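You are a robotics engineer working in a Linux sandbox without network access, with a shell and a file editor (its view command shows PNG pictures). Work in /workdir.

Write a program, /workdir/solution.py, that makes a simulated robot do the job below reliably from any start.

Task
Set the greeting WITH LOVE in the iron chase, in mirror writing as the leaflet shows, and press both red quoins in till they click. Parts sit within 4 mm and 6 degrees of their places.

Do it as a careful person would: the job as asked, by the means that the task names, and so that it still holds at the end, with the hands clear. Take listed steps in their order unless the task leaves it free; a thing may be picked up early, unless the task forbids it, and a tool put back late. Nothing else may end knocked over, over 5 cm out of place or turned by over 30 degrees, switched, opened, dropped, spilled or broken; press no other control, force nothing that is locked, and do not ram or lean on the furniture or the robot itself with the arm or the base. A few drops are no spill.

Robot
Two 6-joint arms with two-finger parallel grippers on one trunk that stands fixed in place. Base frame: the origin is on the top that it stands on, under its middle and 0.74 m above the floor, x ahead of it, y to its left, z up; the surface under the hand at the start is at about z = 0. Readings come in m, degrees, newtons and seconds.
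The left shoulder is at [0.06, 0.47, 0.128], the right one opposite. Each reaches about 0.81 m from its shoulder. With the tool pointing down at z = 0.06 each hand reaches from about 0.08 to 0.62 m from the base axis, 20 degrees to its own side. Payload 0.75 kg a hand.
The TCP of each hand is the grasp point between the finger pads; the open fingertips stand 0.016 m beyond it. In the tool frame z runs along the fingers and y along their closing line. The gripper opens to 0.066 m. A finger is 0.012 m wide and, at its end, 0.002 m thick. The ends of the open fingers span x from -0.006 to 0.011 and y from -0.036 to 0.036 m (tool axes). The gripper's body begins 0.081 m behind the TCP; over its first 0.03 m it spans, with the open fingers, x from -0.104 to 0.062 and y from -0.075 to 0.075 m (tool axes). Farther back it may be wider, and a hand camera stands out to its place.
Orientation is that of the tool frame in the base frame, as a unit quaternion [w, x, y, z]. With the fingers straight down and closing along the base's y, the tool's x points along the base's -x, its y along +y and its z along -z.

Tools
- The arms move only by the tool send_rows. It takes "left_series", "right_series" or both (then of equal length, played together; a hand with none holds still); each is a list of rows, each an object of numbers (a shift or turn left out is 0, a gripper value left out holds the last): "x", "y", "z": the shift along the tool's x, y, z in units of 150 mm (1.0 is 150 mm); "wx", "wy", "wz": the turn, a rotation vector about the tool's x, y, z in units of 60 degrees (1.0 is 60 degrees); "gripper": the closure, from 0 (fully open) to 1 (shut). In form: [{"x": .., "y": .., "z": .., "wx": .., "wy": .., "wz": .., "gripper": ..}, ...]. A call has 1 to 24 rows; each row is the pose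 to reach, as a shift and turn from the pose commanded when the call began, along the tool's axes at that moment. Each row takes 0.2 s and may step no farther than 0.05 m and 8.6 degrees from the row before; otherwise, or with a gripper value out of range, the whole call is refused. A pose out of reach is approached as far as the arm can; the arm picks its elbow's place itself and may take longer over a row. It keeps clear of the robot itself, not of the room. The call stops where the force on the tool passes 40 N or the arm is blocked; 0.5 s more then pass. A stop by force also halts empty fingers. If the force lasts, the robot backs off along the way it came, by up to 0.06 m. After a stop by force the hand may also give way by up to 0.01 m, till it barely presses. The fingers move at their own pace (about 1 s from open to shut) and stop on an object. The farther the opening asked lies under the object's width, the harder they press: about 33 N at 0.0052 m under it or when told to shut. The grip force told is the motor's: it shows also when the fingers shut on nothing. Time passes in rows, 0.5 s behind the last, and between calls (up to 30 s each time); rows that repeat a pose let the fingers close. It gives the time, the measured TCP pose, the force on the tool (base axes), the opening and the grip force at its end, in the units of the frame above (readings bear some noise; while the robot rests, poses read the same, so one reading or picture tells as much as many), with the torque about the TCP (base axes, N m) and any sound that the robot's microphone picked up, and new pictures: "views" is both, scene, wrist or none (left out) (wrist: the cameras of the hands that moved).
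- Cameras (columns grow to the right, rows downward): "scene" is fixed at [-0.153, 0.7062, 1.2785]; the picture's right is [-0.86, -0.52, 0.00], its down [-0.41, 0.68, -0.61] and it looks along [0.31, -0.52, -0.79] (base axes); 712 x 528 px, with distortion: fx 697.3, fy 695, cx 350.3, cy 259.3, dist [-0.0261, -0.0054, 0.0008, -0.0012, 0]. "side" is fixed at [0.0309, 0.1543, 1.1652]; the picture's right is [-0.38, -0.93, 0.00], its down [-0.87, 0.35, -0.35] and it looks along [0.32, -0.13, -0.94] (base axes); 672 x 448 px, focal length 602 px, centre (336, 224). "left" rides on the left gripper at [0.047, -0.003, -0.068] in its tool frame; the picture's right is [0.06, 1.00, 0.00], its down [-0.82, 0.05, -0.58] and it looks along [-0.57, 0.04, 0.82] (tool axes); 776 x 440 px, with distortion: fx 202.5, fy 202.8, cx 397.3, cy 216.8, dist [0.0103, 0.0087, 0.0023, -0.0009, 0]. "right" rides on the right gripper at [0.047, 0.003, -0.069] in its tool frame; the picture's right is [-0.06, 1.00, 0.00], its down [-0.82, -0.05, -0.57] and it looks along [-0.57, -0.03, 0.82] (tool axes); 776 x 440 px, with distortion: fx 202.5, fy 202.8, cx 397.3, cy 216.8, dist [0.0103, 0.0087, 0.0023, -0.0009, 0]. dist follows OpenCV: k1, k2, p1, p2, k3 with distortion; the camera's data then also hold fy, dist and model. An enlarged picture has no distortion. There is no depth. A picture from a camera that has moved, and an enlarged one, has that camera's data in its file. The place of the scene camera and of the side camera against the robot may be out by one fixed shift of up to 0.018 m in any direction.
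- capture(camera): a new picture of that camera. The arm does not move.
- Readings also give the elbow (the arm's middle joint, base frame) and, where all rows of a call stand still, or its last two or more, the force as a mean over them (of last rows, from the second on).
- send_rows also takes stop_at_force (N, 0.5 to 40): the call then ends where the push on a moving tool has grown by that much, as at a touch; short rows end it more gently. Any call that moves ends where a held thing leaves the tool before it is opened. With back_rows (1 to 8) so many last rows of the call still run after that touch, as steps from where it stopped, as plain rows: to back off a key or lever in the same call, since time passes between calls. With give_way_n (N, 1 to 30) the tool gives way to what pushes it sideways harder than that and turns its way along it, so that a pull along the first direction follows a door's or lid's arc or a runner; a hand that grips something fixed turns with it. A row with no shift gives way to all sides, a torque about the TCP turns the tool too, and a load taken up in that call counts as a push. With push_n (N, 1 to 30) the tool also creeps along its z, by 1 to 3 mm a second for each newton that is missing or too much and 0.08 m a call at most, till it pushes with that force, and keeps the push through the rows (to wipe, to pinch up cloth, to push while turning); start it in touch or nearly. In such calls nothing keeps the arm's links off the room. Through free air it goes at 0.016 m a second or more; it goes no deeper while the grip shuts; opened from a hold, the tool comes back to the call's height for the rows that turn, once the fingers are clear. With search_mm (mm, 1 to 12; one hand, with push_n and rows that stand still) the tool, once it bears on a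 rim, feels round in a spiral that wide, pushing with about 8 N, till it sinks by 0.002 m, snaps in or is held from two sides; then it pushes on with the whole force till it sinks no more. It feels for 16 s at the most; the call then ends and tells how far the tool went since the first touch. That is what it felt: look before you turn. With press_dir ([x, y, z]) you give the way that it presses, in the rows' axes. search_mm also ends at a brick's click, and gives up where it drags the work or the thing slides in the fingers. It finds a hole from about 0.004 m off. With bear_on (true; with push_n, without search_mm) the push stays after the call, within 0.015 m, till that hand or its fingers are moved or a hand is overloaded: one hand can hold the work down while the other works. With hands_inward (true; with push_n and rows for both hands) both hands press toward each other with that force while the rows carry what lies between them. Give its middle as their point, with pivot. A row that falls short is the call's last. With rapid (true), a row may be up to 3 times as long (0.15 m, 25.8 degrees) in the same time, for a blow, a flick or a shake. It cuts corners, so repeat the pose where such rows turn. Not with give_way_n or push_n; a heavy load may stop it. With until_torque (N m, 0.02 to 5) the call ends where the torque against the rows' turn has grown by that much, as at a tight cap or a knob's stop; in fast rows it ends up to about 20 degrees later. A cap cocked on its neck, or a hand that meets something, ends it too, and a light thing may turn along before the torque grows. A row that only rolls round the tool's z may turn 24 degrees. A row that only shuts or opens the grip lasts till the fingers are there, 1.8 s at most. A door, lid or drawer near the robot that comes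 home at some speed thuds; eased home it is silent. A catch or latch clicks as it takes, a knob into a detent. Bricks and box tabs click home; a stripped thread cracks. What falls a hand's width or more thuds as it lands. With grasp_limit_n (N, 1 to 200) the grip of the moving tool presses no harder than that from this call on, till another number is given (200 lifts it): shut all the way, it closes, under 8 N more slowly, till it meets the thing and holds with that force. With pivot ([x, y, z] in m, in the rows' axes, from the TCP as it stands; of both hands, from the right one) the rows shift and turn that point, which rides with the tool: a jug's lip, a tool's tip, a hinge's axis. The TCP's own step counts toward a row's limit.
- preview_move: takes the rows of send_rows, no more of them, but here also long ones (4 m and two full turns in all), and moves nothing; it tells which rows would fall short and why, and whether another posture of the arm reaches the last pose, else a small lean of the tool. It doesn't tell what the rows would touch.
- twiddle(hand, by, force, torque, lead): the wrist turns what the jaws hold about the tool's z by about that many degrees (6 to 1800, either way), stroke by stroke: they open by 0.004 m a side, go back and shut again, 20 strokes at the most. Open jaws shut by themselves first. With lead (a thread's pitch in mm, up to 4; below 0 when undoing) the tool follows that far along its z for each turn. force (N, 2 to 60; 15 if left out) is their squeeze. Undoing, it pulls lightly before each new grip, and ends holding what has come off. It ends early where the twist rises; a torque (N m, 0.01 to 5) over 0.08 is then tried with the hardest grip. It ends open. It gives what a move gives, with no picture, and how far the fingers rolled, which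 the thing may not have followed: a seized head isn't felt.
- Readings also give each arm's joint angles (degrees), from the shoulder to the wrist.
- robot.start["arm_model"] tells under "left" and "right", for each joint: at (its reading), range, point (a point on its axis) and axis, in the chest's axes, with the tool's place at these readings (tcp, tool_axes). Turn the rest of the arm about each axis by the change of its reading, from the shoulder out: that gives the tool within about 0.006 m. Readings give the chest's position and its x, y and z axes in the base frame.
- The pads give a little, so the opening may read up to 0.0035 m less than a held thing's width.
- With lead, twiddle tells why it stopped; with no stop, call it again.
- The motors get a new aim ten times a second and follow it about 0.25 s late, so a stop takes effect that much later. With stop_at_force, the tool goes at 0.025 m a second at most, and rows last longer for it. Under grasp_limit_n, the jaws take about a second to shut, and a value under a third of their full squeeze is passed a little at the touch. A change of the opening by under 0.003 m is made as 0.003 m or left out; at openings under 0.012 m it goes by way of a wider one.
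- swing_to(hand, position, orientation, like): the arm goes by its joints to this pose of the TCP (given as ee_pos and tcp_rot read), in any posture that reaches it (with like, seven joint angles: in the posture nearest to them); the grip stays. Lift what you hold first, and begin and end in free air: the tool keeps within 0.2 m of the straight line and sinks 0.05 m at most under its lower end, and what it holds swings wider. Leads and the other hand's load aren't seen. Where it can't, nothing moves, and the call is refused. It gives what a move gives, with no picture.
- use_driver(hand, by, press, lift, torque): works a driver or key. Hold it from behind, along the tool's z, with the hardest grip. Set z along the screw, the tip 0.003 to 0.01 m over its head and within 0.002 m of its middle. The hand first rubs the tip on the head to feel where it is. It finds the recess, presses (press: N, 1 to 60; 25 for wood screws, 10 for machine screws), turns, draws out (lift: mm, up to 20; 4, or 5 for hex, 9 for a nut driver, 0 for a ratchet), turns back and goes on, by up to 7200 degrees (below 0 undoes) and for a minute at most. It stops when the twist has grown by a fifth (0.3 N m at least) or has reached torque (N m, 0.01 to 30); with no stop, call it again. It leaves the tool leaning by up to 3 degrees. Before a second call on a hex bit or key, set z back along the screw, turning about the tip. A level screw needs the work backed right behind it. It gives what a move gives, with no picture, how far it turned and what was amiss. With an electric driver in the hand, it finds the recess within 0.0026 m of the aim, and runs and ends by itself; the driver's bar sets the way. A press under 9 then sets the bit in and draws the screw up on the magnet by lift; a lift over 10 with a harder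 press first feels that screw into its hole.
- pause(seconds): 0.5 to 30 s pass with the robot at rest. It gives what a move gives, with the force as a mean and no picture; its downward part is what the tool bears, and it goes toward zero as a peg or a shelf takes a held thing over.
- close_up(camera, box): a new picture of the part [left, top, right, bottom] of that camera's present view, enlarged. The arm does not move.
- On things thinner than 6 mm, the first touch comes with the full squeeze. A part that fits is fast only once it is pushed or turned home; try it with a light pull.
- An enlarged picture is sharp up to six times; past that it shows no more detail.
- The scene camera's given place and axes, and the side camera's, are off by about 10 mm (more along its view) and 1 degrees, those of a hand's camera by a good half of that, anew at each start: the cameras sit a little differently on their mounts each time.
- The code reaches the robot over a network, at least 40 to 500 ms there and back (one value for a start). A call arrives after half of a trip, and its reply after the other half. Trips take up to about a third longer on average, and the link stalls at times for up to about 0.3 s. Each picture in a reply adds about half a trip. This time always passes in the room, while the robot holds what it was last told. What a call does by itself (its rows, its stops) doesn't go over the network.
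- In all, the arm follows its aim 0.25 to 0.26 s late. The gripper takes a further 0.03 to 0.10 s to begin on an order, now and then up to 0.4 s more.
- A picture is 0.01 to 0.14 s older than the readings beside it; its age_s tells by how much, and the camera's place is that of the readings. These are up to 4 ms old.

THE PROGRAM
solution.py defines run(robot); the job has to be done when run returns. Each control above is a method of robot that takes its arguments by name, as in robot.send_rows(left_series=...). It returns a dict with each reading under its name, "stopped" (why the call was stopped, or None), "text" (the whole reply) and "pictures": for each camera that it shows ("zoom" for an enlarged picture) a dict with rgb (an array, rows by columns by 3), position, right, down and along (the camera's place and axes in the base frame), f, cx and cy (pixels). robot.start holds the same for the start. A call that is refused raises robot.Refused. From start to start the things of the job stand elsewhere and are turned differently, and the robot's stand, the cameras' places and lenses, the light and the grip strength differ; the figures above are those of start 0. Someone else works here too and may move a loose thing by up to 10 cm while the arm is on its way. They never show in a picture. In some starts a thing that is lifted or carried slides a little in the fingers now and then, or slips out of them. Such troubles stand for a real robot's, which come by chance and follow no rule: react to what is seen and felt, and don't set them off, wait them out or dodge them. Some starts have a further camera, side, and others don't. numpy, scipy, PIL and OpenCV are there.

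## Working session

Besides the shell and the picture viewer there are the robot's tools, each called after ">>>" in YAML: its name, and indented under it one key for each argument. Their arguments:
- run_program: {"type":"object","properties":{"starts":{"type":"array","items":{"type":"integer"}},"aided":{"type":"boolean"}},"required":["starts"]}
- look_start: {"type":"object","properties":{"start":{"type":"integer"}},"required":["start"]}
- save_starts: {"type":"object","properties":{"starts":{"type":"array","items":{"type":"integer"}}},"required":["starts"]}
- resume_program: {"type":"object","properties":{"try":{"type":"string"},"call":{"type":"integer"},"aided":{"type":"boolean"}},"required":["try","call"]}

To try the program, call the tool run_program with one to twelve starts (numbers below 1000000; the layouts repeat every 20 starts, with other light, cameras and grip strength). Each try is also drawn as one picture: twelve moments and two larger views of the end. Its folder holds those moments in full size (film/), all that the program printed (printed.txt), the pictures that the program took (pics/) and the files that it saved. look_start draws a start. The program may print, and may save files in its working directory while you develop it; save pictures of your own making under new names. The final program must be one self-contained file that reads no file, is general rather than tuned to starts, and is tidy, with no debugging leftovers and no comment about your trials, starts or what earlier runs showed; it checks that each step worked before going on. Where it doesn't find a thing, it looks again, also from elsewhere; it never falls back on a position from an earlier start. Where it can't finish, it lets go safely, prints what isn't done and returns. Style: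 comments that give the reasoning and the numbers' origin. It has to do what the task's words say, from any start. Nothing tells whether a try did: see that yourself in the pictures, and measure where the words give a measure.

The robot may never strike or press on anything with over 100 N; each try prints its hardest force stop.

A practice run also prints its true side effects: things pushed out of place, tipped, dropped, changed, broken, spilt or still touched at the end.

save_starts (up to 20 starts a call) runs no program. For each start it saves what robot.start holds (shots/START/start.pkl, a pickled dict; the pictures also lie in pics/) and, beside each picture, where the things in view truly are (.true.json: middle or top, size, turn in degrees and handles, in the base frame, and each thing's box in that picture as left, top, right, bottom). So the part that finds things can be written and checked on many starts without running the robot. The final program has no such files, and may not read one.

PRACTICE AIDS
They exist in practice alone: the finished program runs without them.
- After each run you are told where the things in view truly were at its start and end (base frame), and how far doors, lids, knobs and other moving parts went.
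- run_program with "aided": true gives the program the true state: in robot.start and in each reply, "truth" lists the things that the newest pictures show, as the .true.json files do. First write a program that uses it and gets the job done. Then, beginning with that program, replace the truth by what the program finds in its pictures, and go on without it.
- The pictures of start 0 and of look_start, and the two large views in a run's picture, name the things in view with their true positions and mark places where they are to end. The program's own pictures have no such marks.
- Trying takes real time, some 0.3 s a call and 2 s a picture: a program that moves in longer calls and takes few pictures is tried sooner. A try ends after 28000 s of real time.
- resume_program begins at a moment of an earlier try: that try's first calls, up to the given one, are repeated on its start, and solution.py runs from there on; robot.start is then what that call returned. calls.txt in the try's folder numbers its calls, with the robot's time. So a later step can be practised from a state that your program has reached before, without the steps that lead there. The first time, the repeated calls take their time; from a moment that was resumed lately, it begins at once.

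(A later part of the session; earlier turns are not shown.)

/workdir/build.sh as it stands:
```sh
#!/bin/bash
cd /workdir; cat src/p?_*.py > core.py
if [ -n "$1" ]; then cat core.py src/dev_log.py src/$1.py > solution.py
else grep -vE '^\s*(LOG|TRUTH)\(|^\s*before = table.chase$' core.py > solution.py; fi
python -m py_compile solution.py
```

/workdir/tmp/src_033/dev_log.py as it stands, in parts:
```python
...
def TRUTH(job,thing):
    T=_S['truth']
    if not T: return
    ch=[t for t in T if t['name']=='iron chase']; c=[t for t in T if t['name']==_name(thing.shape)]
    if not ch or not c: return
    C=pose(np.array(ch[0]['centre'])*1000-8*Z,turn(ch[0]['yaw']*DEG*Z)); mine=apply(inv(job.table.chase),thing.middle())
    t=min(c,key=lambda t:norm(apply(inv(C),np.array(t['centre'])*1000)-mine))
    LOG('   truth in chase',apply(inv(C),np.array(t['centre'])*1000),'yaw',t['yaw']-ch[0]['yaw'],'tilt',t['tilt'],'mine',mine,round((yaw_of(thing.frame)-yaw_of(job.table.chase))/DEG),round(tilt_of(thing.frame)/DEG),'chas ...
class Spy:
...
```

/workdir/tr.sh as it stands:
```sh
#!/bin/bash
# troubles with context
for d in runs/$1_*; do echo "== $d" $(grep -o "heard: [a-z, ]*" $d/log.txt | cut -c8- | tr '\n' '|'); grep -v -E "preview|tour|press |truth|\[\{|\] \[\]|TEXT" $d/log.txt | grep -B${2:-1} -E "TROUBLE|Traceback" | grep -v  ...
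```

>>> run_program:
  starts: [50,43,59,41,56,52]
  aided: true

```text
start 50: the program ran to its end; ended at 1216 s after 1025 calls; force stops 0; side effects: none; picture: runs/036_start50/film.png
truly, at the start (base frame, m): iron chase middle [0.35, -0.217, 0.017], turned -90.0 degrees; wooden spacing bar middle [0.485, -0.217, 0.023], turned -90.0 degrees; letter o block middle [0.252, -0.377, 0.021], turned 75.0 degrees; letter t block middle [0.345, 0.057, 0.021], turned -36.0 degrees; heart block middle [0.205, -0.137, 0.021], turned 25.0 degrees; letter w block middle [0.333, -0.046, 0.021], turned 10.0 degrees; letter e block middle [0.223, -0.02, 0.021], turned -172.0 degrees; letter v block middle [0.19, -0.294, 0.018], turned 153.0 degrees; letter h block middle [0.26, -0.491, 0.021], turned 118.0 degrees; letter l block middle [0.073, -0.254, 0.012], turned -93.0 degrees; hexagon block middle [0.504, -0.485, 0.021], turned 76.0 degrees; letter i block middle [0.159, -0.382, 0.012], turned -178.0 degrees; red spring quoin middle [0.537, -0.412, 0.019], turned 46.0 degrees; red spring quoin middle [0.441, -0.464, 0.019], turned -1.0 degrees; letter f block middle [0.344, -0.377, 0.021], turned -88.0 degrees; brown spacer strip middle [0.455, 0.387, 0.021], turned -90.0 degrees
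truly, at the end (base frame, m): iron chase middle [0.35, -0.218, 0.017], turned -90.0 degrees; wooden spacing bar middle [0.35, -0.217, 0.022], turned -90.0 degrees; letter o block middle [0.321, -0.233, 0.028], turned -90.0 degrees; letter t block middle [0.379, -0.234, 0.028], turned -90.0 degrees; heart block middle [0.321, -0.29, 0.028], turned -90.0 degrees; letter w block middle [0.379, -0.285, 0.028], turned -90.0 degrees; letter e block middle [0.321, -0.168, 0.028], turned -90.0 degrees; letter v block middle [0.321, -0.198, 0.028], turned -90.0 degrees; letter h block middle [0.379, -0.204, 0.028], turned 90.0 degrees; letter l block middle [0.321, -0.263, 0.028], turned -90.0 degrees; hexagon block middle [0.379, -0.171, 0.028], turned 90.0 degrees; letter i block middle [0.379, -0.257, 0.028], turned -90.0 degrees; red spring quoin middle [0.379, -0.142, 0.026], turned -90.0 degrees; red spring quoin middle [0.321, -0.142, 0.026], turned 90.0 degrees; green project board middle [0.38, -0.217, 0.009], turned -90.0 degrees; letter f block middle [0.344, -0.377, 0.021], turned -88.0 degrees
DONE 1025 troubles 0 []

start 43: the program ran to its end; ended at 1392 s after 1038 calls; force stops 0; side effects: none; picture: runs/036_start43/film.png
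truly, at the start (base frame, m): iron chase middle [0.327, -0.21, 0.017], turned -89.0 degrees; wooden spacing bar middle [0.462, -0.208, 0.023], turned -89.0 degrees; letter o block middle [0.453, 0.066, 0.021], turned 85.0 degrees; letter t block middle [0.407, -0.363, 0.021], turned -49.0 degrees; heart block middle [0.157, -0.101, 0.017], turned -49.0 degrees; letter w block middle [0.185, -0.014, 0.021], turned 13.0 degrees; letter e block middle [0.477, 0.012, 0.021], turned 155.0 degrees; letter v block middle [0.201, -0.175, 0.021], turned -160.0 degrees; letter h block middle [0.306, -0.486, 0.021], turned 47.0 degrees; letter l block middle [0.234, -0.275, 0.021], turned 151.0 degrees; hexagon block middle [0.506, -0.218, 0.021], turned 4.0 degrees; letter i block middle [0.195, -0.404, 0.021], turned 20.0 degrees; red spring quoin middle [0.268, -0.351, 0.019], turned -103.0 degrees; red spring quoin middle [0.473, -0.481, 0.019], turned -133.0 degrees; letter k block middle [0.243, 0.023, 0.021], turned -84.0 degrees; letter n block middle [0.467, -0.048, 0.021], turned -94.0 degrees
truly, at the end (base frame, m): iron chase middle [0.327, -0.211, 0.017], turned -89.0 degrees; wooden spacing bar middle [0.328, -0.211, 0.022], turned -89.0 degrees; letter o block middle [0.298, -0.227, 0.028], turned 91.0 degrees; letter t block middle [0.357, -0.227, 0.028], turned -89.0 degrees; heart block middle [0.299, -0.284, 0.028], turned -89.0 degrees; letter w block middle [0.358, -0.278, 0.028], turned -89.0 degrees; letter e block middle [0.297, -0.162, 0.028], turned -89.0 degrees; letter v block middle [0.298, -0.192, 0.028], turned -89.0 degrees; letter h block middle [0.356, -0.197, 0.028], turned 91.0 degrees; letter l block middle [0.299, -0.257, 0.028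], turned -89.0 degrees; hexagon block middle [0.356, -0.165, 0.028], turned -89.0 degrees; letter i block middle [0.357, -0.25, 0.028], turned 91.0 degrees; red spring quoin middle [0.355, -0.135, 0.026], turned -90.0 degrees; red spring quoin middle [0.297, -0.136, 0.026], turned -89.0 degrees; letter f block middle [0.324, -0.371, 0.021], turned -87.0 degrees; green project board middle [0.357, -0.21, 0.009], turned -89.0 degrees
DONE 1038 troubles 0 []

start 59: the program ran to its end; ended at 1163 s after 887 calls; force stops 0; side effects: none; picture: runs/036_start59/film.png
truly, at the start (base frame, m): iron chase middle [0.35, -0.217, 0.017], turned -90.0 degrees; wooden spacing bar middle [0.485, -0.217, 0.023], turned -90.0 degrees; letter o block middle [0.135, -0.185, 0.012], turned 152.0 degrees; letter t block middle [0.474, 0.016, 0.021], turned -178.0 degrees; heart block middle [0.273, -0.076, 0.021], turned 15.0 degrees; letter w block middle [0.228, -0.141, 0.021], turned 109.0 degrees; letter e block middle [0.354, -0.054, 0.021], turned -140.0 degrees; letter v block middle [0.235, -0.446, 0.021], turned 166.0 degrees; letter h block middle [0.222, -0.218, 0.021], turned 163.0 degrees; letter l block middle [0.108, -0.348, 0.012], turned 175.0 degrees; hexagon block middle [0.235, -0.361, 0.021], turned -138.0 degrees; letter i block middle [0.441, -0.317, 0.021], turned 177.0 degrees; red spring quoin middle [0.53, -0.414, 0.019], turned -126.0 degrees; red spring quoin middle [0.339, -0.493, 0.019], turned 74.0 degrees; brown spacer strip middle [0.455, 0.387, 0.021], turned -90.0 degrees; teal back cover middle [0.35, 0.387, 0.037], turned -90.0 degrees
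truly, at the end (base frame, m): iron chase middle [0.35, -0.218, 0.017], turned -90.0 degrees; wooden spacing bar middle [0.35, -0.218, 0.022], turned -90.0 degrees; letter o block middle [0.321, -0.233, 0.028], turned 90.0 degrees; letter t block middle [0.379, -0.234, 0.028], turned -90.0 degrees; heart block middle [0.321, -0.29, 0.028], turned -90.0 degrees; letter w block middle [0.379, -0.285, 0.028], turned -90.0 degrees; letter e block middle [0.32, -0.168, 0.028], turned -90.0 degrees; letter v block middle [0.32, -0.198, 0.028], turned -90.0 degrees; letter h block middle [0.379, -0.204, 0.028], turned 90.0 degrees; letter l block middle [0.321, -0.263, 0.028], turned -90.0 degrees; hexagon block middle [0.379, -0.172, 0.028], turned -90.0 degrees; letter i block middle [0.379, -0.257, 0.028], turned -90.0 degrees; red spring quoin middle [0.379, -0.142, 0.026], turned 90.0 degrees; red spring quoin middle [0.321, -0.142, 0.026], turned 90.0 degrees; green project board middle [0.38, -0.217, 0.009], turned -90.0 degrees; brown spacer strip middle [0.455, 0.387, 0.021], turned -90.0 degrees
Trying again: it is no longer as it was seen
DONE 887 troubles 1 []

start 41: the program ran to its end; ended at 1313 s after 1126 calls; force stops 0; side effects: none; picture: runs/036_start41/film.png
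truly, at the start (base frame, m): iron chase middle [0.35, -0.217, 0.017], turned -90.0 degrees; wooden spacing bar middle [0.485, -0.217, 0.023], turned -90.0 degrees; letter o block middle [0.207, -0.133, 0.021], turned 70.0 degrees; letter t block middle [0.531, -0.216, 0.021], turned -30.0 degrees; heart block middle [0.355, 0.05, 0.021], turned -116.0 degrees; letter w block middle [0.5, 0.019, 0.021], turned 34.0 degrees; letter e block middle [0.289, -0.046, 0.021], turned -170.0 degrees; letter v block middle [0.23, -0.332, 0.021], turned 129.0 degrees; letter h block middle [0.436, -0.364, 0.021], turned -108.0 degrees; letter l block middle [0.208, -0.219, 0.021], turned 65.0 degrees; hexagon block middle [0.57, -0.486, 0.018], turned -69.0 degrees; letter i block middle [0.32, -0.453, 0.021], turned 80.0 degrees; red spring quoin middle [0.535, -0.146, 0.019], turned -83.0 degrees; red spring quoin middle [0.209, -0.421, 0.019], turned 2.0 degrees; letter k block middle [0.27, 0.018, 0.021], turned -85.0 degrees; brown spacer strip middle [0.305, 0.192, 0.021], turned -90.0 degrees
truly, at the end (base frame, m): iron chase middle [0.35, -0.218, 0.017], turned -90.0 degrees; wooden spacing bar middle [0.35, -0.218, 0.022], turned -90.0 degrees; letter o block middle [0.32, -0.233, 0.028], turned 90.0 degrees; letter t block middle [0.379, -0.234, 0.028], turned -90.0 degrees; heart block middle [0.321, -0.29, 0.028], turned -90.0 degrees; letter w block middle [0.379, -0.285, 0.028], turned -90.0 degrees; letter e block middle [0.32, -0.168, 0.028], turned -90.0 degrees; letter v block middle [0.32, -0.198, 0.028], turned -90.0 degrees; letter h block middle [0.379, -0.204, 0.028], turned 90.0 degrees; letter l block middle [0.32, -0.263, 0.028], turned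 -90.0 degrees; hexagon block middle [0.379, -0.172, 0.028], turned 90.0 degrees; letter i block middle [0.379, -0.257, 0.028], turned 90.0 degrees; red spring quoin middle [0.321, -0.142, 0.026], turned -90.0 degrees; red spring quoin middle [0.379, -0.142, 0.026], turned 90.0 degrees; green project board middle [0.38, -0.217, 0.009], turned -90.0 degrees; letter f block middle [0.344, -0.377, 0.021], turned -88.0 degrees
Trying again: it is not seen in the fingers
DONE 1126 troubles 1 []

start 56: the program ran to its end; ended at 1633 s after 1218 calls; force stops 0; side effects: none; picture: runs/036_start56/film.png
truly, at the start (base frame, m): iron chase middle [0.35, -0.217, 0.017], turned -90.0 degrees; wooden spacing bar middle [0.485, -0.217, 0.023], turned -90.0 degrees; letter o block middle [0.163, -0.001, 0.012], turned 25.0 degrees; letter t block middle [0.433, 0.044, 0.021], turned -66.0 degrees; heart block middle [0.498, 0.016, 0.021], turned 76.0 degrees; letter w block middle [0.366, 0.065, 0.021], turned -121.0 degrees; letter e block middle [0.253, -0.129, 0.021], turned 173.0 degrees; letter v block middle [0.422, -0.49, 0.021], turned -87.0 degrees; letter h block middle [0.191, -0.433, 0.018], turned 90.0 degrees; letter l block middle [0.335, -0.486, 0.021], turned 24.0 degrees; hexagon block middle [0.521, -0.367, 0.021], turned -52.0 degrees; letter i block middle [0.23, -0.32, 0.021], turned -160.0 degrees; red spring quoin middle [0.397, -0.439, 0.019], turned -97.0 degrees; red spring quoin middle [0.515, -0.475, 0.019], turned 100.0 degrees; brown spacer strip middle [0.455, 0.387, 0.021], turned -90.0 degrees; teal back cover middle [0.35, 0.387, 0.037], turned -90.0 degrees
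truly, at the end (base frame, m): iron chase middle [0.35, -0.218, 0.017], turned -90.0 degrees; wooden spacing bar middle [0.35, -0.218, 0.022], turned -90.0 degrees; letter o block middle [0.32, -0.233, 0.028], turned 90.0 degrees; letter t block middle [0.379, -0.234, 0.028], turned -90.0 degrees; heart block middle [0.32, -0.29, 0.028], turned -90.0 degrees; letter w block middle [0.379, -0.285, 0.028], turned -90.0 degrees; letter e block middle [0.32, -0.168, 0.028], turned -90.0 degrees; letter v block middle [0.32, -0.198, 0.028], turned -90.0 degrees; letter h block middle [0.379, -0.204, 0.028], turned -90.0 degrees; letter l block middle [0.32, -0.263, 0.028], turned -90.0 degrees; hexagon block middle [0.379, -0.172, 0.028], turned -90.0 degrees; letter i block middle [0.379, -0.257, 0.028], turned -90.0 degrees; red spring quoin middle [0.321, -0.142, 0.026], turned 90.0 degrees; red spring quoin middle [0.379, -0.142, 0.026], turned 90.0 degrees; brown spacer strip middle [0.455, 0.387, 0.021], turned -90.0 degrees; teal back cover middle [0.35, 0.387, 0.037], turned -90.0 degrees
Trying again: the fingers did not get round it
Trying again: that grip is out of reach
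DONE 1218 troubles 2 []

start 52: the program ran to its end; ended at 1493 s after 1039 calls; force stops 0; side effects: none; picture: runs/036_start52/film.png
truly, at the start (base frame, m): iron chase middle [0.35, -0.217, 0.017], turned -90.0 degrees; wooden spacing bar middle [0.485, -0.217, 0.023], turned -90.0 degrees; letter o block middle [0.248, -0.053, 0.021], turned 61.0 degrees; letter t block middle [0.181, -0.311, 0.012], turned 13.0 degrees; heart block middle [0.357, -0.004, 0.021], turned 107.0 degrees; letter w block middle [0.225, -0.115, 0.021], turned 111.0 degrees; letter e block middle [0.416, 0.065, 0.021], turned 168.0 degrees; letter v block middle [0.535, -0.214, 0.021], turned 20.0 degrees; letter h block middle [0.208, -0.234, 0.021], turned -146.0 degrees; letter l block middle [0.236, -0.477, 0.021], turned 57.0 degrees; hexagon block middle [0.482, -0.43, 0.021], turned -155.0 degrees; letter i block middle [0.381, -0.499, 0.021], turned -51.0 degrees; red spring quoin middle [0.46, -0.499, 0.019], turned 90.0 degrees; red spring quoin middle [0.226, -0.415, 0.019], turned -11.0 degrees; brown spacer strip middle [0.455, 0.387, 0.021], turned -90.0 degrees; teal back cover middle [0.35, 0.387, 0.037], turned -90.0 degrees
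truly, at the end (base frame, m): iron chase middle [0.35, -0.218, 0.017], turned -90.0 degrees; wooden spacing bar middle [0.35, -0.218, 0.022], turned 90.0 degrees; letter o block middle [0.32, -0.233, 0.028], turned 90.0 degrees; letter t block middle [0.379, -0.234, 0.028], turned -90.0 degrees; heart block middle [0.32, -0.29, 0.028], turned -90.0 degrees; letter w block middle [0.379, -0.285, 0.028], turned -90.0 degrees; letter e block middle [0.32, -0.168, 0.028], turned -90.0 degrees; letter v block middle [0.32, -0.198, 0.028], turned -90.0 degrees; letter h block middle [0.379, -0.204, 0.028], turned 90.0 degrees; letter l block middle [0.32, -0.263, 0.028], turned -90.0 degrees; hexagon block middle [0.379, -0.172, 0.028], turned 90.0 degrees; letter i block middle [0.379, -0.257, 0.028], turned -90.0 degrees; red spring quoin middle [0.379, -0.142, 0.026], turned 90.0 degrees; red spring quoin middle [0.321, -0.142, 0.026], turned 91.0 degrees; brown spacer strip middle [0.455, 0.387, 0.021], turned -90.0 degrees; green project board middle [0.38, -0.217, 0.009], turned -90.0 degrees
DONE 1039 troubles 0 []
```

```bash
cd /workdir && for d in runs/036_*; do echo "== $d"; sed -n '/=======/,$p' $d/log.txt | grep -A1 -E "inspect quoin|take quoin|TROUBLE|seated quoin" | grep -E "inspect quoin|truth|TROUBLE" | sed -E 's/ chase \[0\..*//; s/truth in chase//' | cut -c1-130; done; ./tr.sh 036 2
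```

```text
== runs/036_start41
[323] TROUBLE Trouble('it is not seen in the fingers')
[776] inspect quoin [ 490.   -414.44   18.56] True 0.98 180
[812]     [204. 137.  10.] yaw 269.0 tilt 180 mine [204.61 136.13   8.36] 89 180
[851] inspect quoin [ 443.87 -348.46   20.96] True 0.87 90
[886]     [139.  92.  11.] yaw -66.0 tilt 90 mine [139.24  92.1   10.55] 179 90
[922] inspect quoin [ 211.11 -418.14   18.24] True 0.98 0
[974]     [ 204. -141.   10.] yaw 93.0 tilt 0 mine [ 204.14 -141.29   10.46] 93 0
[1004] inspect quoin [ 242.97 -232.01   21.17] True 0.98 0
[1009]     [  19. -108.   10.] yaw 120.0 tilt 0 mine [  19.31 -108.03   10.88] 120 0
[1036]     [-75.  29.  18.] yaw 180.0 tilt 0 mine [-75.76  29.46  18.14] 0 0
[1065] inspect quoin [ 416.32 -409.62   18.3 ] True 0.97 0
[1070]     [199.  64.  10.] yaw -1.0 tilt 0 mine [199.88  63.65  10.81] 179 0
[1093]     [-76. -29.  18.] yaw -1.0 tilt 0 mine [-74.96 -29.15  18.76] 0 1
== runs/036_start43
[722] inspect quoin [ 453.67 -413.13   19.15] True 0.98 180
[758]     [207.15 121.4   10.  ] yaw -1.0 tilt 180 mine [207.64 121.07   8.74] 179 180
[791] inspect quoin [ 419.63 -355.95   21.26] True 0.92 90
[827]     [147.58  89.44  11.  ] yaw 255.0 tilt 90 mine [147.65  87.7   10.59] -1 90
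[856] inspect quoin [ 439.94 -216.37   18.09] True 0.98 0
[861]     [  9.97 112.84  10.  ] yaw -1.0 tilt 0 mine [  9.45 111.31  10.92] 179 0
[889]     [-75.5   29.32  18.  ] yaw -1.0 tilt 0 mine [-76.03  29.46  17.03] 0 0
[916] inspect quoin [445.62 155.35   8.9 ] False 0.85 0
[921] inspect quoin [445.62 155.35   8.9 ] False 0.85 0
[926] inspect quoin [ 471.66 -485.71   20.  ] True 0.98 0
[959]     [272.51 141.27  10.  ] yaw -44.0 tilt 0 mine [272.97 140.78  10.5 ] 136 0
[978] inspect quoin [ 411.38 -359.02   19.81] True 0.98 0
[983]     [152.43  80.35  10.  ] yaw -32.0 tilt 0 mine [152.97  79.89  11.1 ] 148 0
[1007]     [-75.51 -28.69  18.  ] yaw 0.0 tilt 0 mine [-75.7  -29.07  17.33] 0 0
== runs/036_start50
[905] inspect quoin [ 543.39 -414.42   20.76] True 0.97 0
[912]     [195. 187.  10.] yaw 136.0 tilt 0 mine [195.51 186.99  10.12] 136 0
[940]     [-75.  29.  18.] yaw 1.0 tilt 0 mine [-75.99  29.52  17.71] 0 0
[966] inspect quoin [ 447.61 -465.91   19.4 ] True 0.98 0
[971]     [247.  91.  10.] yaw 89.0 tilt 0 mine [246.72  91.49   9.45] 89 0
[993]     [-75. -29.  18.] yaw 180.0 tilt 0 mine [-75.75 -29.24  18.5 ] 0 0
== runs/036_start52
[751] inspect quoin [ 466.68 -507.26   13.46] True 0.98 0
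[784]     [282. 110.  10.] yaw 180.0 tilt 0 mine [282.25 110.05   9.8 ] 180 0
[812] inspect quoin [ 444.16 -439.12   19.36] True 0.97 0
[817]     [217.  86.  10.] yaw 181.0 tilt 0 mine [216.89  85.38  11.13] 181 0
[839]     [-75.  29.  18.] yaw 180.0 tilt 0 mine [-75.35  29.45  19.12] 0 0
[864] inspect quoin [ 420.09 -375.38   25.5 ] True 0.98 180
[899]     [152.  60.  10.] yaw 91.0 tilt 180 mine [152.67  59.93   9.17] 91 180
[926] inspect quoin [ 395.51 -440.53   22.15] True 0.89 90
[958]     [220.  38.  11.] yaw 113.0 tilt 90 mine [221.08  37.32  12.26] 181 90
[982] inspect quoin [ 419.51 -377.04   17.86] True 0.98 0
[987]     [154.  61.  10.] yaw 181.0 tilt 0 mine [154.46  60.2   10.6 ] 181 0
[1007]     [-76. -29.  18.] yaw 181.0 tilt 0 mine [-75.17 -29.05  18.49] 1 0
== runs/036_start56
[450] TROUBLE Trouble('the fingers did not get round it')
[851] inspect quoin [ 409.35 -427.97   18.53] True 0.97 180
[885] TROUBLE Trouble('that grip is out of reach')
[932]     [206.  59.  10.] yaw 1.0 tilt 180 mine [205.74  58.98   8.56] 181 180
[965] inspect quoin [ 436.42 -372.97   20.79] True 0.88 90
[1000]     [148.  84.  11.] yaw 179.0 tilt 90 mine [149.31  84.03  10.62] 181 90
[1037] inspect quoin [ 408.69 -433.28   17.92] True 0.97 0
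[1042]     [211.  57.  10.] yaw 180.0 tilt 0 mine [209.94  56.77  10.67] 181 0
[1070]     [-76.  29.  18.] yaw 179.0 tilt 0 mine [-76.46  30.11  17.27] 0 0
[1098] inspect quoin [ 248.96 -229.66   20.  ] True 0.91 90
[1134]     [  12. -105.   11.] yaw 100.0 tilt 90 mine [  11.79 -104.85   11.38] 241 90
[1162] inspect quoin [ 247.21 -172.12   19.13] True 0.98 0
[1167]     [ -49. -105.   10.] yaw 91.0 tilt 0 mine [ -49.59 -104.84   11.73] 91 0
[1189]     [-76. -30.  18.] yaw 178.0 tilt 0 mine [-75.83 -29.58  17.44] -1 0
== runs/036_start59
[541] TROUBLE Trouble('it is no longer as it was seen')
[714] inspect quoin [ 532.73 -419.17   18.1 ] True 0.98 0
[719]     [197. 180.  10.] yaw -36.0 tilt 0 mine [196.55 180.61  11.06] 144 0
[747]     [-75.  29.  18.] yaw 180.0 tilt 0 mine [-76.21  29.81  17.58] 0 0
[775] inspect quoin [ 340.78 -496.37   18.19] True 0.97 0
[808]     [276. -11.  10.] yaw 164.0 tilt 0 mine [276.17 -10.69  12.03] 164 0
[828] inspect quoin [ 379.65 -444.07   20.02] True 0.96 0
[833]     [223.  26.  10.] yaw 181.0 tilt 0 mine [223.39  26.9   11.48] 181 0
[854]     [-75. -29.  18.] yaw 181.0 tilt 0 mine [-75.99 -29.    17.33] 1 0
== runs/036_start41 snap|snap|
[322] chase [-0.09 -0.26  1.04 -0.02  0.05  0.2 ]
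[323] held 0.62 [0.09 0.15 0.48 0.14 0.29 0.33]
[323] TROUBLE Trouble('it is not seen in the fingers')
== runs/036_start43 snap|snap|
== runs/036_start50 snap|snap|
== runs/036_start52 snap|snap|
== runs/036_start56 snap|snap|
[438] take T [0. 1. 0.] 30 [ 0.  0. 16.] 48.0 0.97 [ 0.32 -0.52 -1.75 -0.99  0.07  0.24]
[450] down [-2.13  0.18  2.78] [9.0, 9.0, -1.6]
[450] TROUBLE Trouble('the fingers did not get round it')
[851] inspect quoin [ 409.35 -427.97   18.53] True 0.97 180
[885] take quoin [-1.  0.  0.] 150 [0.  0.  9.5] 36.0 0.96 [ 0.19 -0.15 -0.04 -0.65  0.06  0.1 ]
[885] TROUBLE Trouble('that grip is out of reach')
== runs/036_start59 snap|snap|
[436] inspect L [ 111.31 -349.23   15.69] True 0.98 2
[541] take L [1. 0. 0.] 15 [ 0.    0.   15.04] 38.0 0.37 [-0.4   3.22 -0.24  7.73  1.1   1.15]
[541] TROUBLE Trouble('it is no longer as it was seen')
```

```bash
cd /workdir && ./build.sh && diff tmp/final_a.py solution.py; grep -nE "LOG|TRUTH|U6|open\(|pickle" solution.py; awk 'length>120' solution.py; python -m pyflakes solution.py 2>&1 | head; cp solution.py tmp/final_b.py; rm -rf tmp/src_037; cp -r src tmp/src_037; md5sum solution.py; sed -n 1,32p solution.py
```

```text
934,935c934,935
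< def find_quoin(view, spot, ground):
<     """(score, pose) of a quoin near the spot, upright or fallen over, by what shows red of it.
---
> def match_quoin(view, frames):
>     """(score, pose): the best of these poses of a quoin, each shifted across the line of sight.
937c937
<     Lying on a plate it shows only a thin red border, which is missing along its foot.
---
>     It goes by what shows red. Lying on a plate, that is a thin border, missing along its foot.
939,943c939,947
<     step, level = 0.7, ground + 20
<     eye = view.camera()[:3, 3]
<     spot = sighted(eye, spot, level)
<     logs, valid, places = overhead(view, level, step, around(spot, 44))
<     seen = redness(view.warmth(logs)) * valid
---
>     step, half = 0.7, 42        # mm a cell; cells from the middle that hold a quoin however it lies
>     eye, middle = view.camera()[:3, 3], apply(frames[0], QUOIN.middle)
>     sight = unit(eye - middle)
>     plane = pose(middle, turn(unit(np.cross(Z, sight)) * np.arccos(sight[2])))
>     logs, valid, places = flattened(view, plane, step, around(0 * Z, 50))
>     # Blur thins that border out, so a line that is warmer than both its sides counts as red too.
>     warmth = np.float32(view.warmth(logs))
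>     line = cv2.morphologyEx(warmth, cv2.MORPH_TOPHAT, np.ones((5, 5), np.uint8))
>     seen = np.maximum(redness(warmth), np.clip(4 * line - 0.2, 0, 1)) * valid
946d949
<     half, best = 42, (0.0, None)
949c952
<         cells = ((sighted(eye, points, level) - spot)[:, :2] / step + half) * 8
---
>         cells = (sighted(apply(inv(plane), eye), apply(inv(plane), points), 0)[:, :2] / step + half) * 8
952,969c955,984
<     for attitude, sweep in ((0 * X, 180), (90 * X, 360), (90 * Y, 360)):
<         for yaw in np.arange(0, sweep, 6) * DEG:
<             frame = resting(QUOIN, spot, turn(yaw * Z) @ turn(attitude * DEG), ground)
<             red, whole = np.zeros((2, 2 * half + 1, 2 * half + 1), np.uint8)
<             paint(red, apply(frame, body), 255)
<             paint(whole, apply(frame, QUOIN.corners), 1)
<             for side in (-1, 1):
<                 if apply(inv(frame), eye)[0] * side > 9:
<                     paint(red, apply(frame, plate * (side, 1, 1)), 0)
<             red = cv2.GaussianBlur(np.float32(red), (0, 0), 0.8)
<             whole = cv2.dilate(whole, np.ones((11, 11), np.uint8)).astype(np.float32)
<             energy = cv2.matchTemplate(seen ** 2, whole, cv2.TM_CCORR) + 1
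<             score = cv2.matchTemplate(seen, red / norm(red), cv2.TM_CCORR) / np.sqrt(energy)
<             row, column = np.unravel_index(score.argmax(), score.shape)
<             if score.max() > best[0]:
<                 best = score.max(), pose(places[row + half, column + half] - spot) @ frame
<     score, frame = best
<     if score > 0.45 and tilt_of(frame) < 45 * DEG:
---
>     matches = []
>     for frame in frames:
>         red, whole = np.zeros((2, 2 * half + 1, 2 * half + 1), np.uint8)
>         paint(red, apply(frame, body), 255)
>         paint(whole, apply(frame, QUOIN.corners), 1)
>         for side in (-1, 1):
>             if apply(inv(frame), eye)[0] * side > 9:
>                 paint(red, apply(frame, plate * (side, 1, 1)), 0)
>         red = cv2.GaussianBlur(np.float32(red), (0, 0), 0.8)
>         whole = cv2.dilate(whole, np.ones((11, 11), np.uint8)).astype(np.float32)
>         energy = cv2.matchTemplate(seen ** 2, whole, cv2.TM_CCORR) + 1
>         score = cv2.matchTemplate(seen, red / norm(red), cv2.TM_CCORR) / np.sqrt(energy)
>         row, column = np.unravel_index(score.argmax(), score.shape)
>         matches.append((score.max(), pose(places[row + half, column + half] - middle) @ frame))
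>     return best_of(matches)
> 
> 
> def find_quoin(view, spot, ground):
>     """(score, pose) of a quoin that rests near the spot, upright or fallen over."""
>     eye = view.camera()[:3, 3]
> 
>     def rested(axes, spot):
>         level = apply(resting(QUOIN, spot, axes, ground), QUOIN.middle)[2]
>         return resting(QUOIN, sighted(eye, spot, level), axes, ground)
> 
>     score, frame = match_quoin(view, [rested(turn(yaw * DEG * Z) @ turn(attitude * DEG), spot)
>                                       for attitude, sweep in ((0 * X, 180), (90 * X, 360), (90 * Y, 360))
>                                       for yaw in range(0, sweep, 6)])
>     frame = rested(frame[:3, :3], apply(frame, QUOIN.middle))
>     if score > QUOIN.least and tilt_of(frame) < 45 * DEG:
972c987
<             return score + 0.15, frame @ ROLL_OVER      # scored up, so that no slanting view overrules it
---
>             frame = rested((frame @ ROLL_OVER)[:3, :3], apply(frame, QUOIN.middle))
975a991,996
> def most_like(frame, known):
>     """Of the four poses in which a quoin fills the same space, the one turned least from the known one."""
>     return max((frame @ roll @ spin for roll in (pose(), ROLL_OVER) for spin in (pose(), HALF_TURN)),
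>                key=lambda other: (other * known)[:3, :3].sum())
> 
> 
1414a1436,1437
>         if new.shape is QUOIN and abs(new.frame[2, 1]) > 0.7:       # stood on end, its top and foot look alike
>             new.frame = most_like(new.frame, thing.frame)
1746a1770,1772
>         if face_down(thing.frame) == 1 or unit(view.camera()[:3, 3] - thing.middle())[2] < 0.7:
>             # On its side, or seen from under 45 degrees, its distance and turn can't be judged from here.
>             return match_quoin(view, [thing.frame])
1748,1756c1774,1777
<         if score < QUOIN.least:
<             return score, thing.frame
<         # Which way up a quoin is shows poorly, so only a clearly better view may correct that.
<         if frame[:3, 2] @ thing.frame[:3, 2] < -0.5:
<             if score > thing.score + 0.05:
<                 thing.frame, thing.score, thing.fresh = frame, score, True
<                 raise Trouble('it lies the other way up')
<             frame = frame @ ROLL_OVER
<         return score, frame if frame[:3, 0] @ thing.frame[:3, 0] > 0 else frame @ HALF_TURN
---
>         if face_down(frame) - face_down(thing.frame) == 2:
>             thing.frame, thing.fresh = frame, True
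>             raise Trouble('it stands on its head')
>         return score, most_like(frame, thing.frame)
1831d1851
<         thing.fresh = thing.shape is QUOIN      # a new look would lose which way up it is
1894c1914,1915
<         thing.frame = frame
---
>         if thing.shape is not QUOIN or not thing.slot:      # in blurred views a quoin would sink from fit to fit
>             thing.frame = frame
python3.13: No module named pyflakes
c079b4cafe3ff3b33e5754eb80c62857  solution.py
"""Set WITH LOVE in the iron chase and press both quoins home.

The right arm does all the work and its hand camera all the looking. The gaps in the chase
are about 1 mm, while the readings are out by millimetres and degrees, so:

1. The hand looks over the table, finds the chase, and calibrates arm and camera against it.
2. In the leaflet's order, each part is measured from close by, gripped, measured again in
   the fingers, tipped into its slot, pushed to its walls, let go, and looked at once more.
   A part that can't be set as it lies is first put down elsewhere, or turned over.
3. With all the type checked, each quoin is set and pressed until its click is heard.

After a mishap the hand is freed and looks again. Lengths are in mm and angles in radians;
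a pose is a 4 x 4 matrix in the base frame.
"""
import itertools

import cv2
import numpy as np
from scipy.optimize import least_squares
from scipy.spatial.transform import Rotation

DEG = np.pi / 180
X, Y, Z = np.eye(3)
DOWN = np.diag([-1.0, 1.0, -1.0])   # tool axes with the fingers straight down
inv = np.linalg.inv
norm = np.linalg.norm


class Trouble(Exception):
    """A step did not work out; the message says which."""
```

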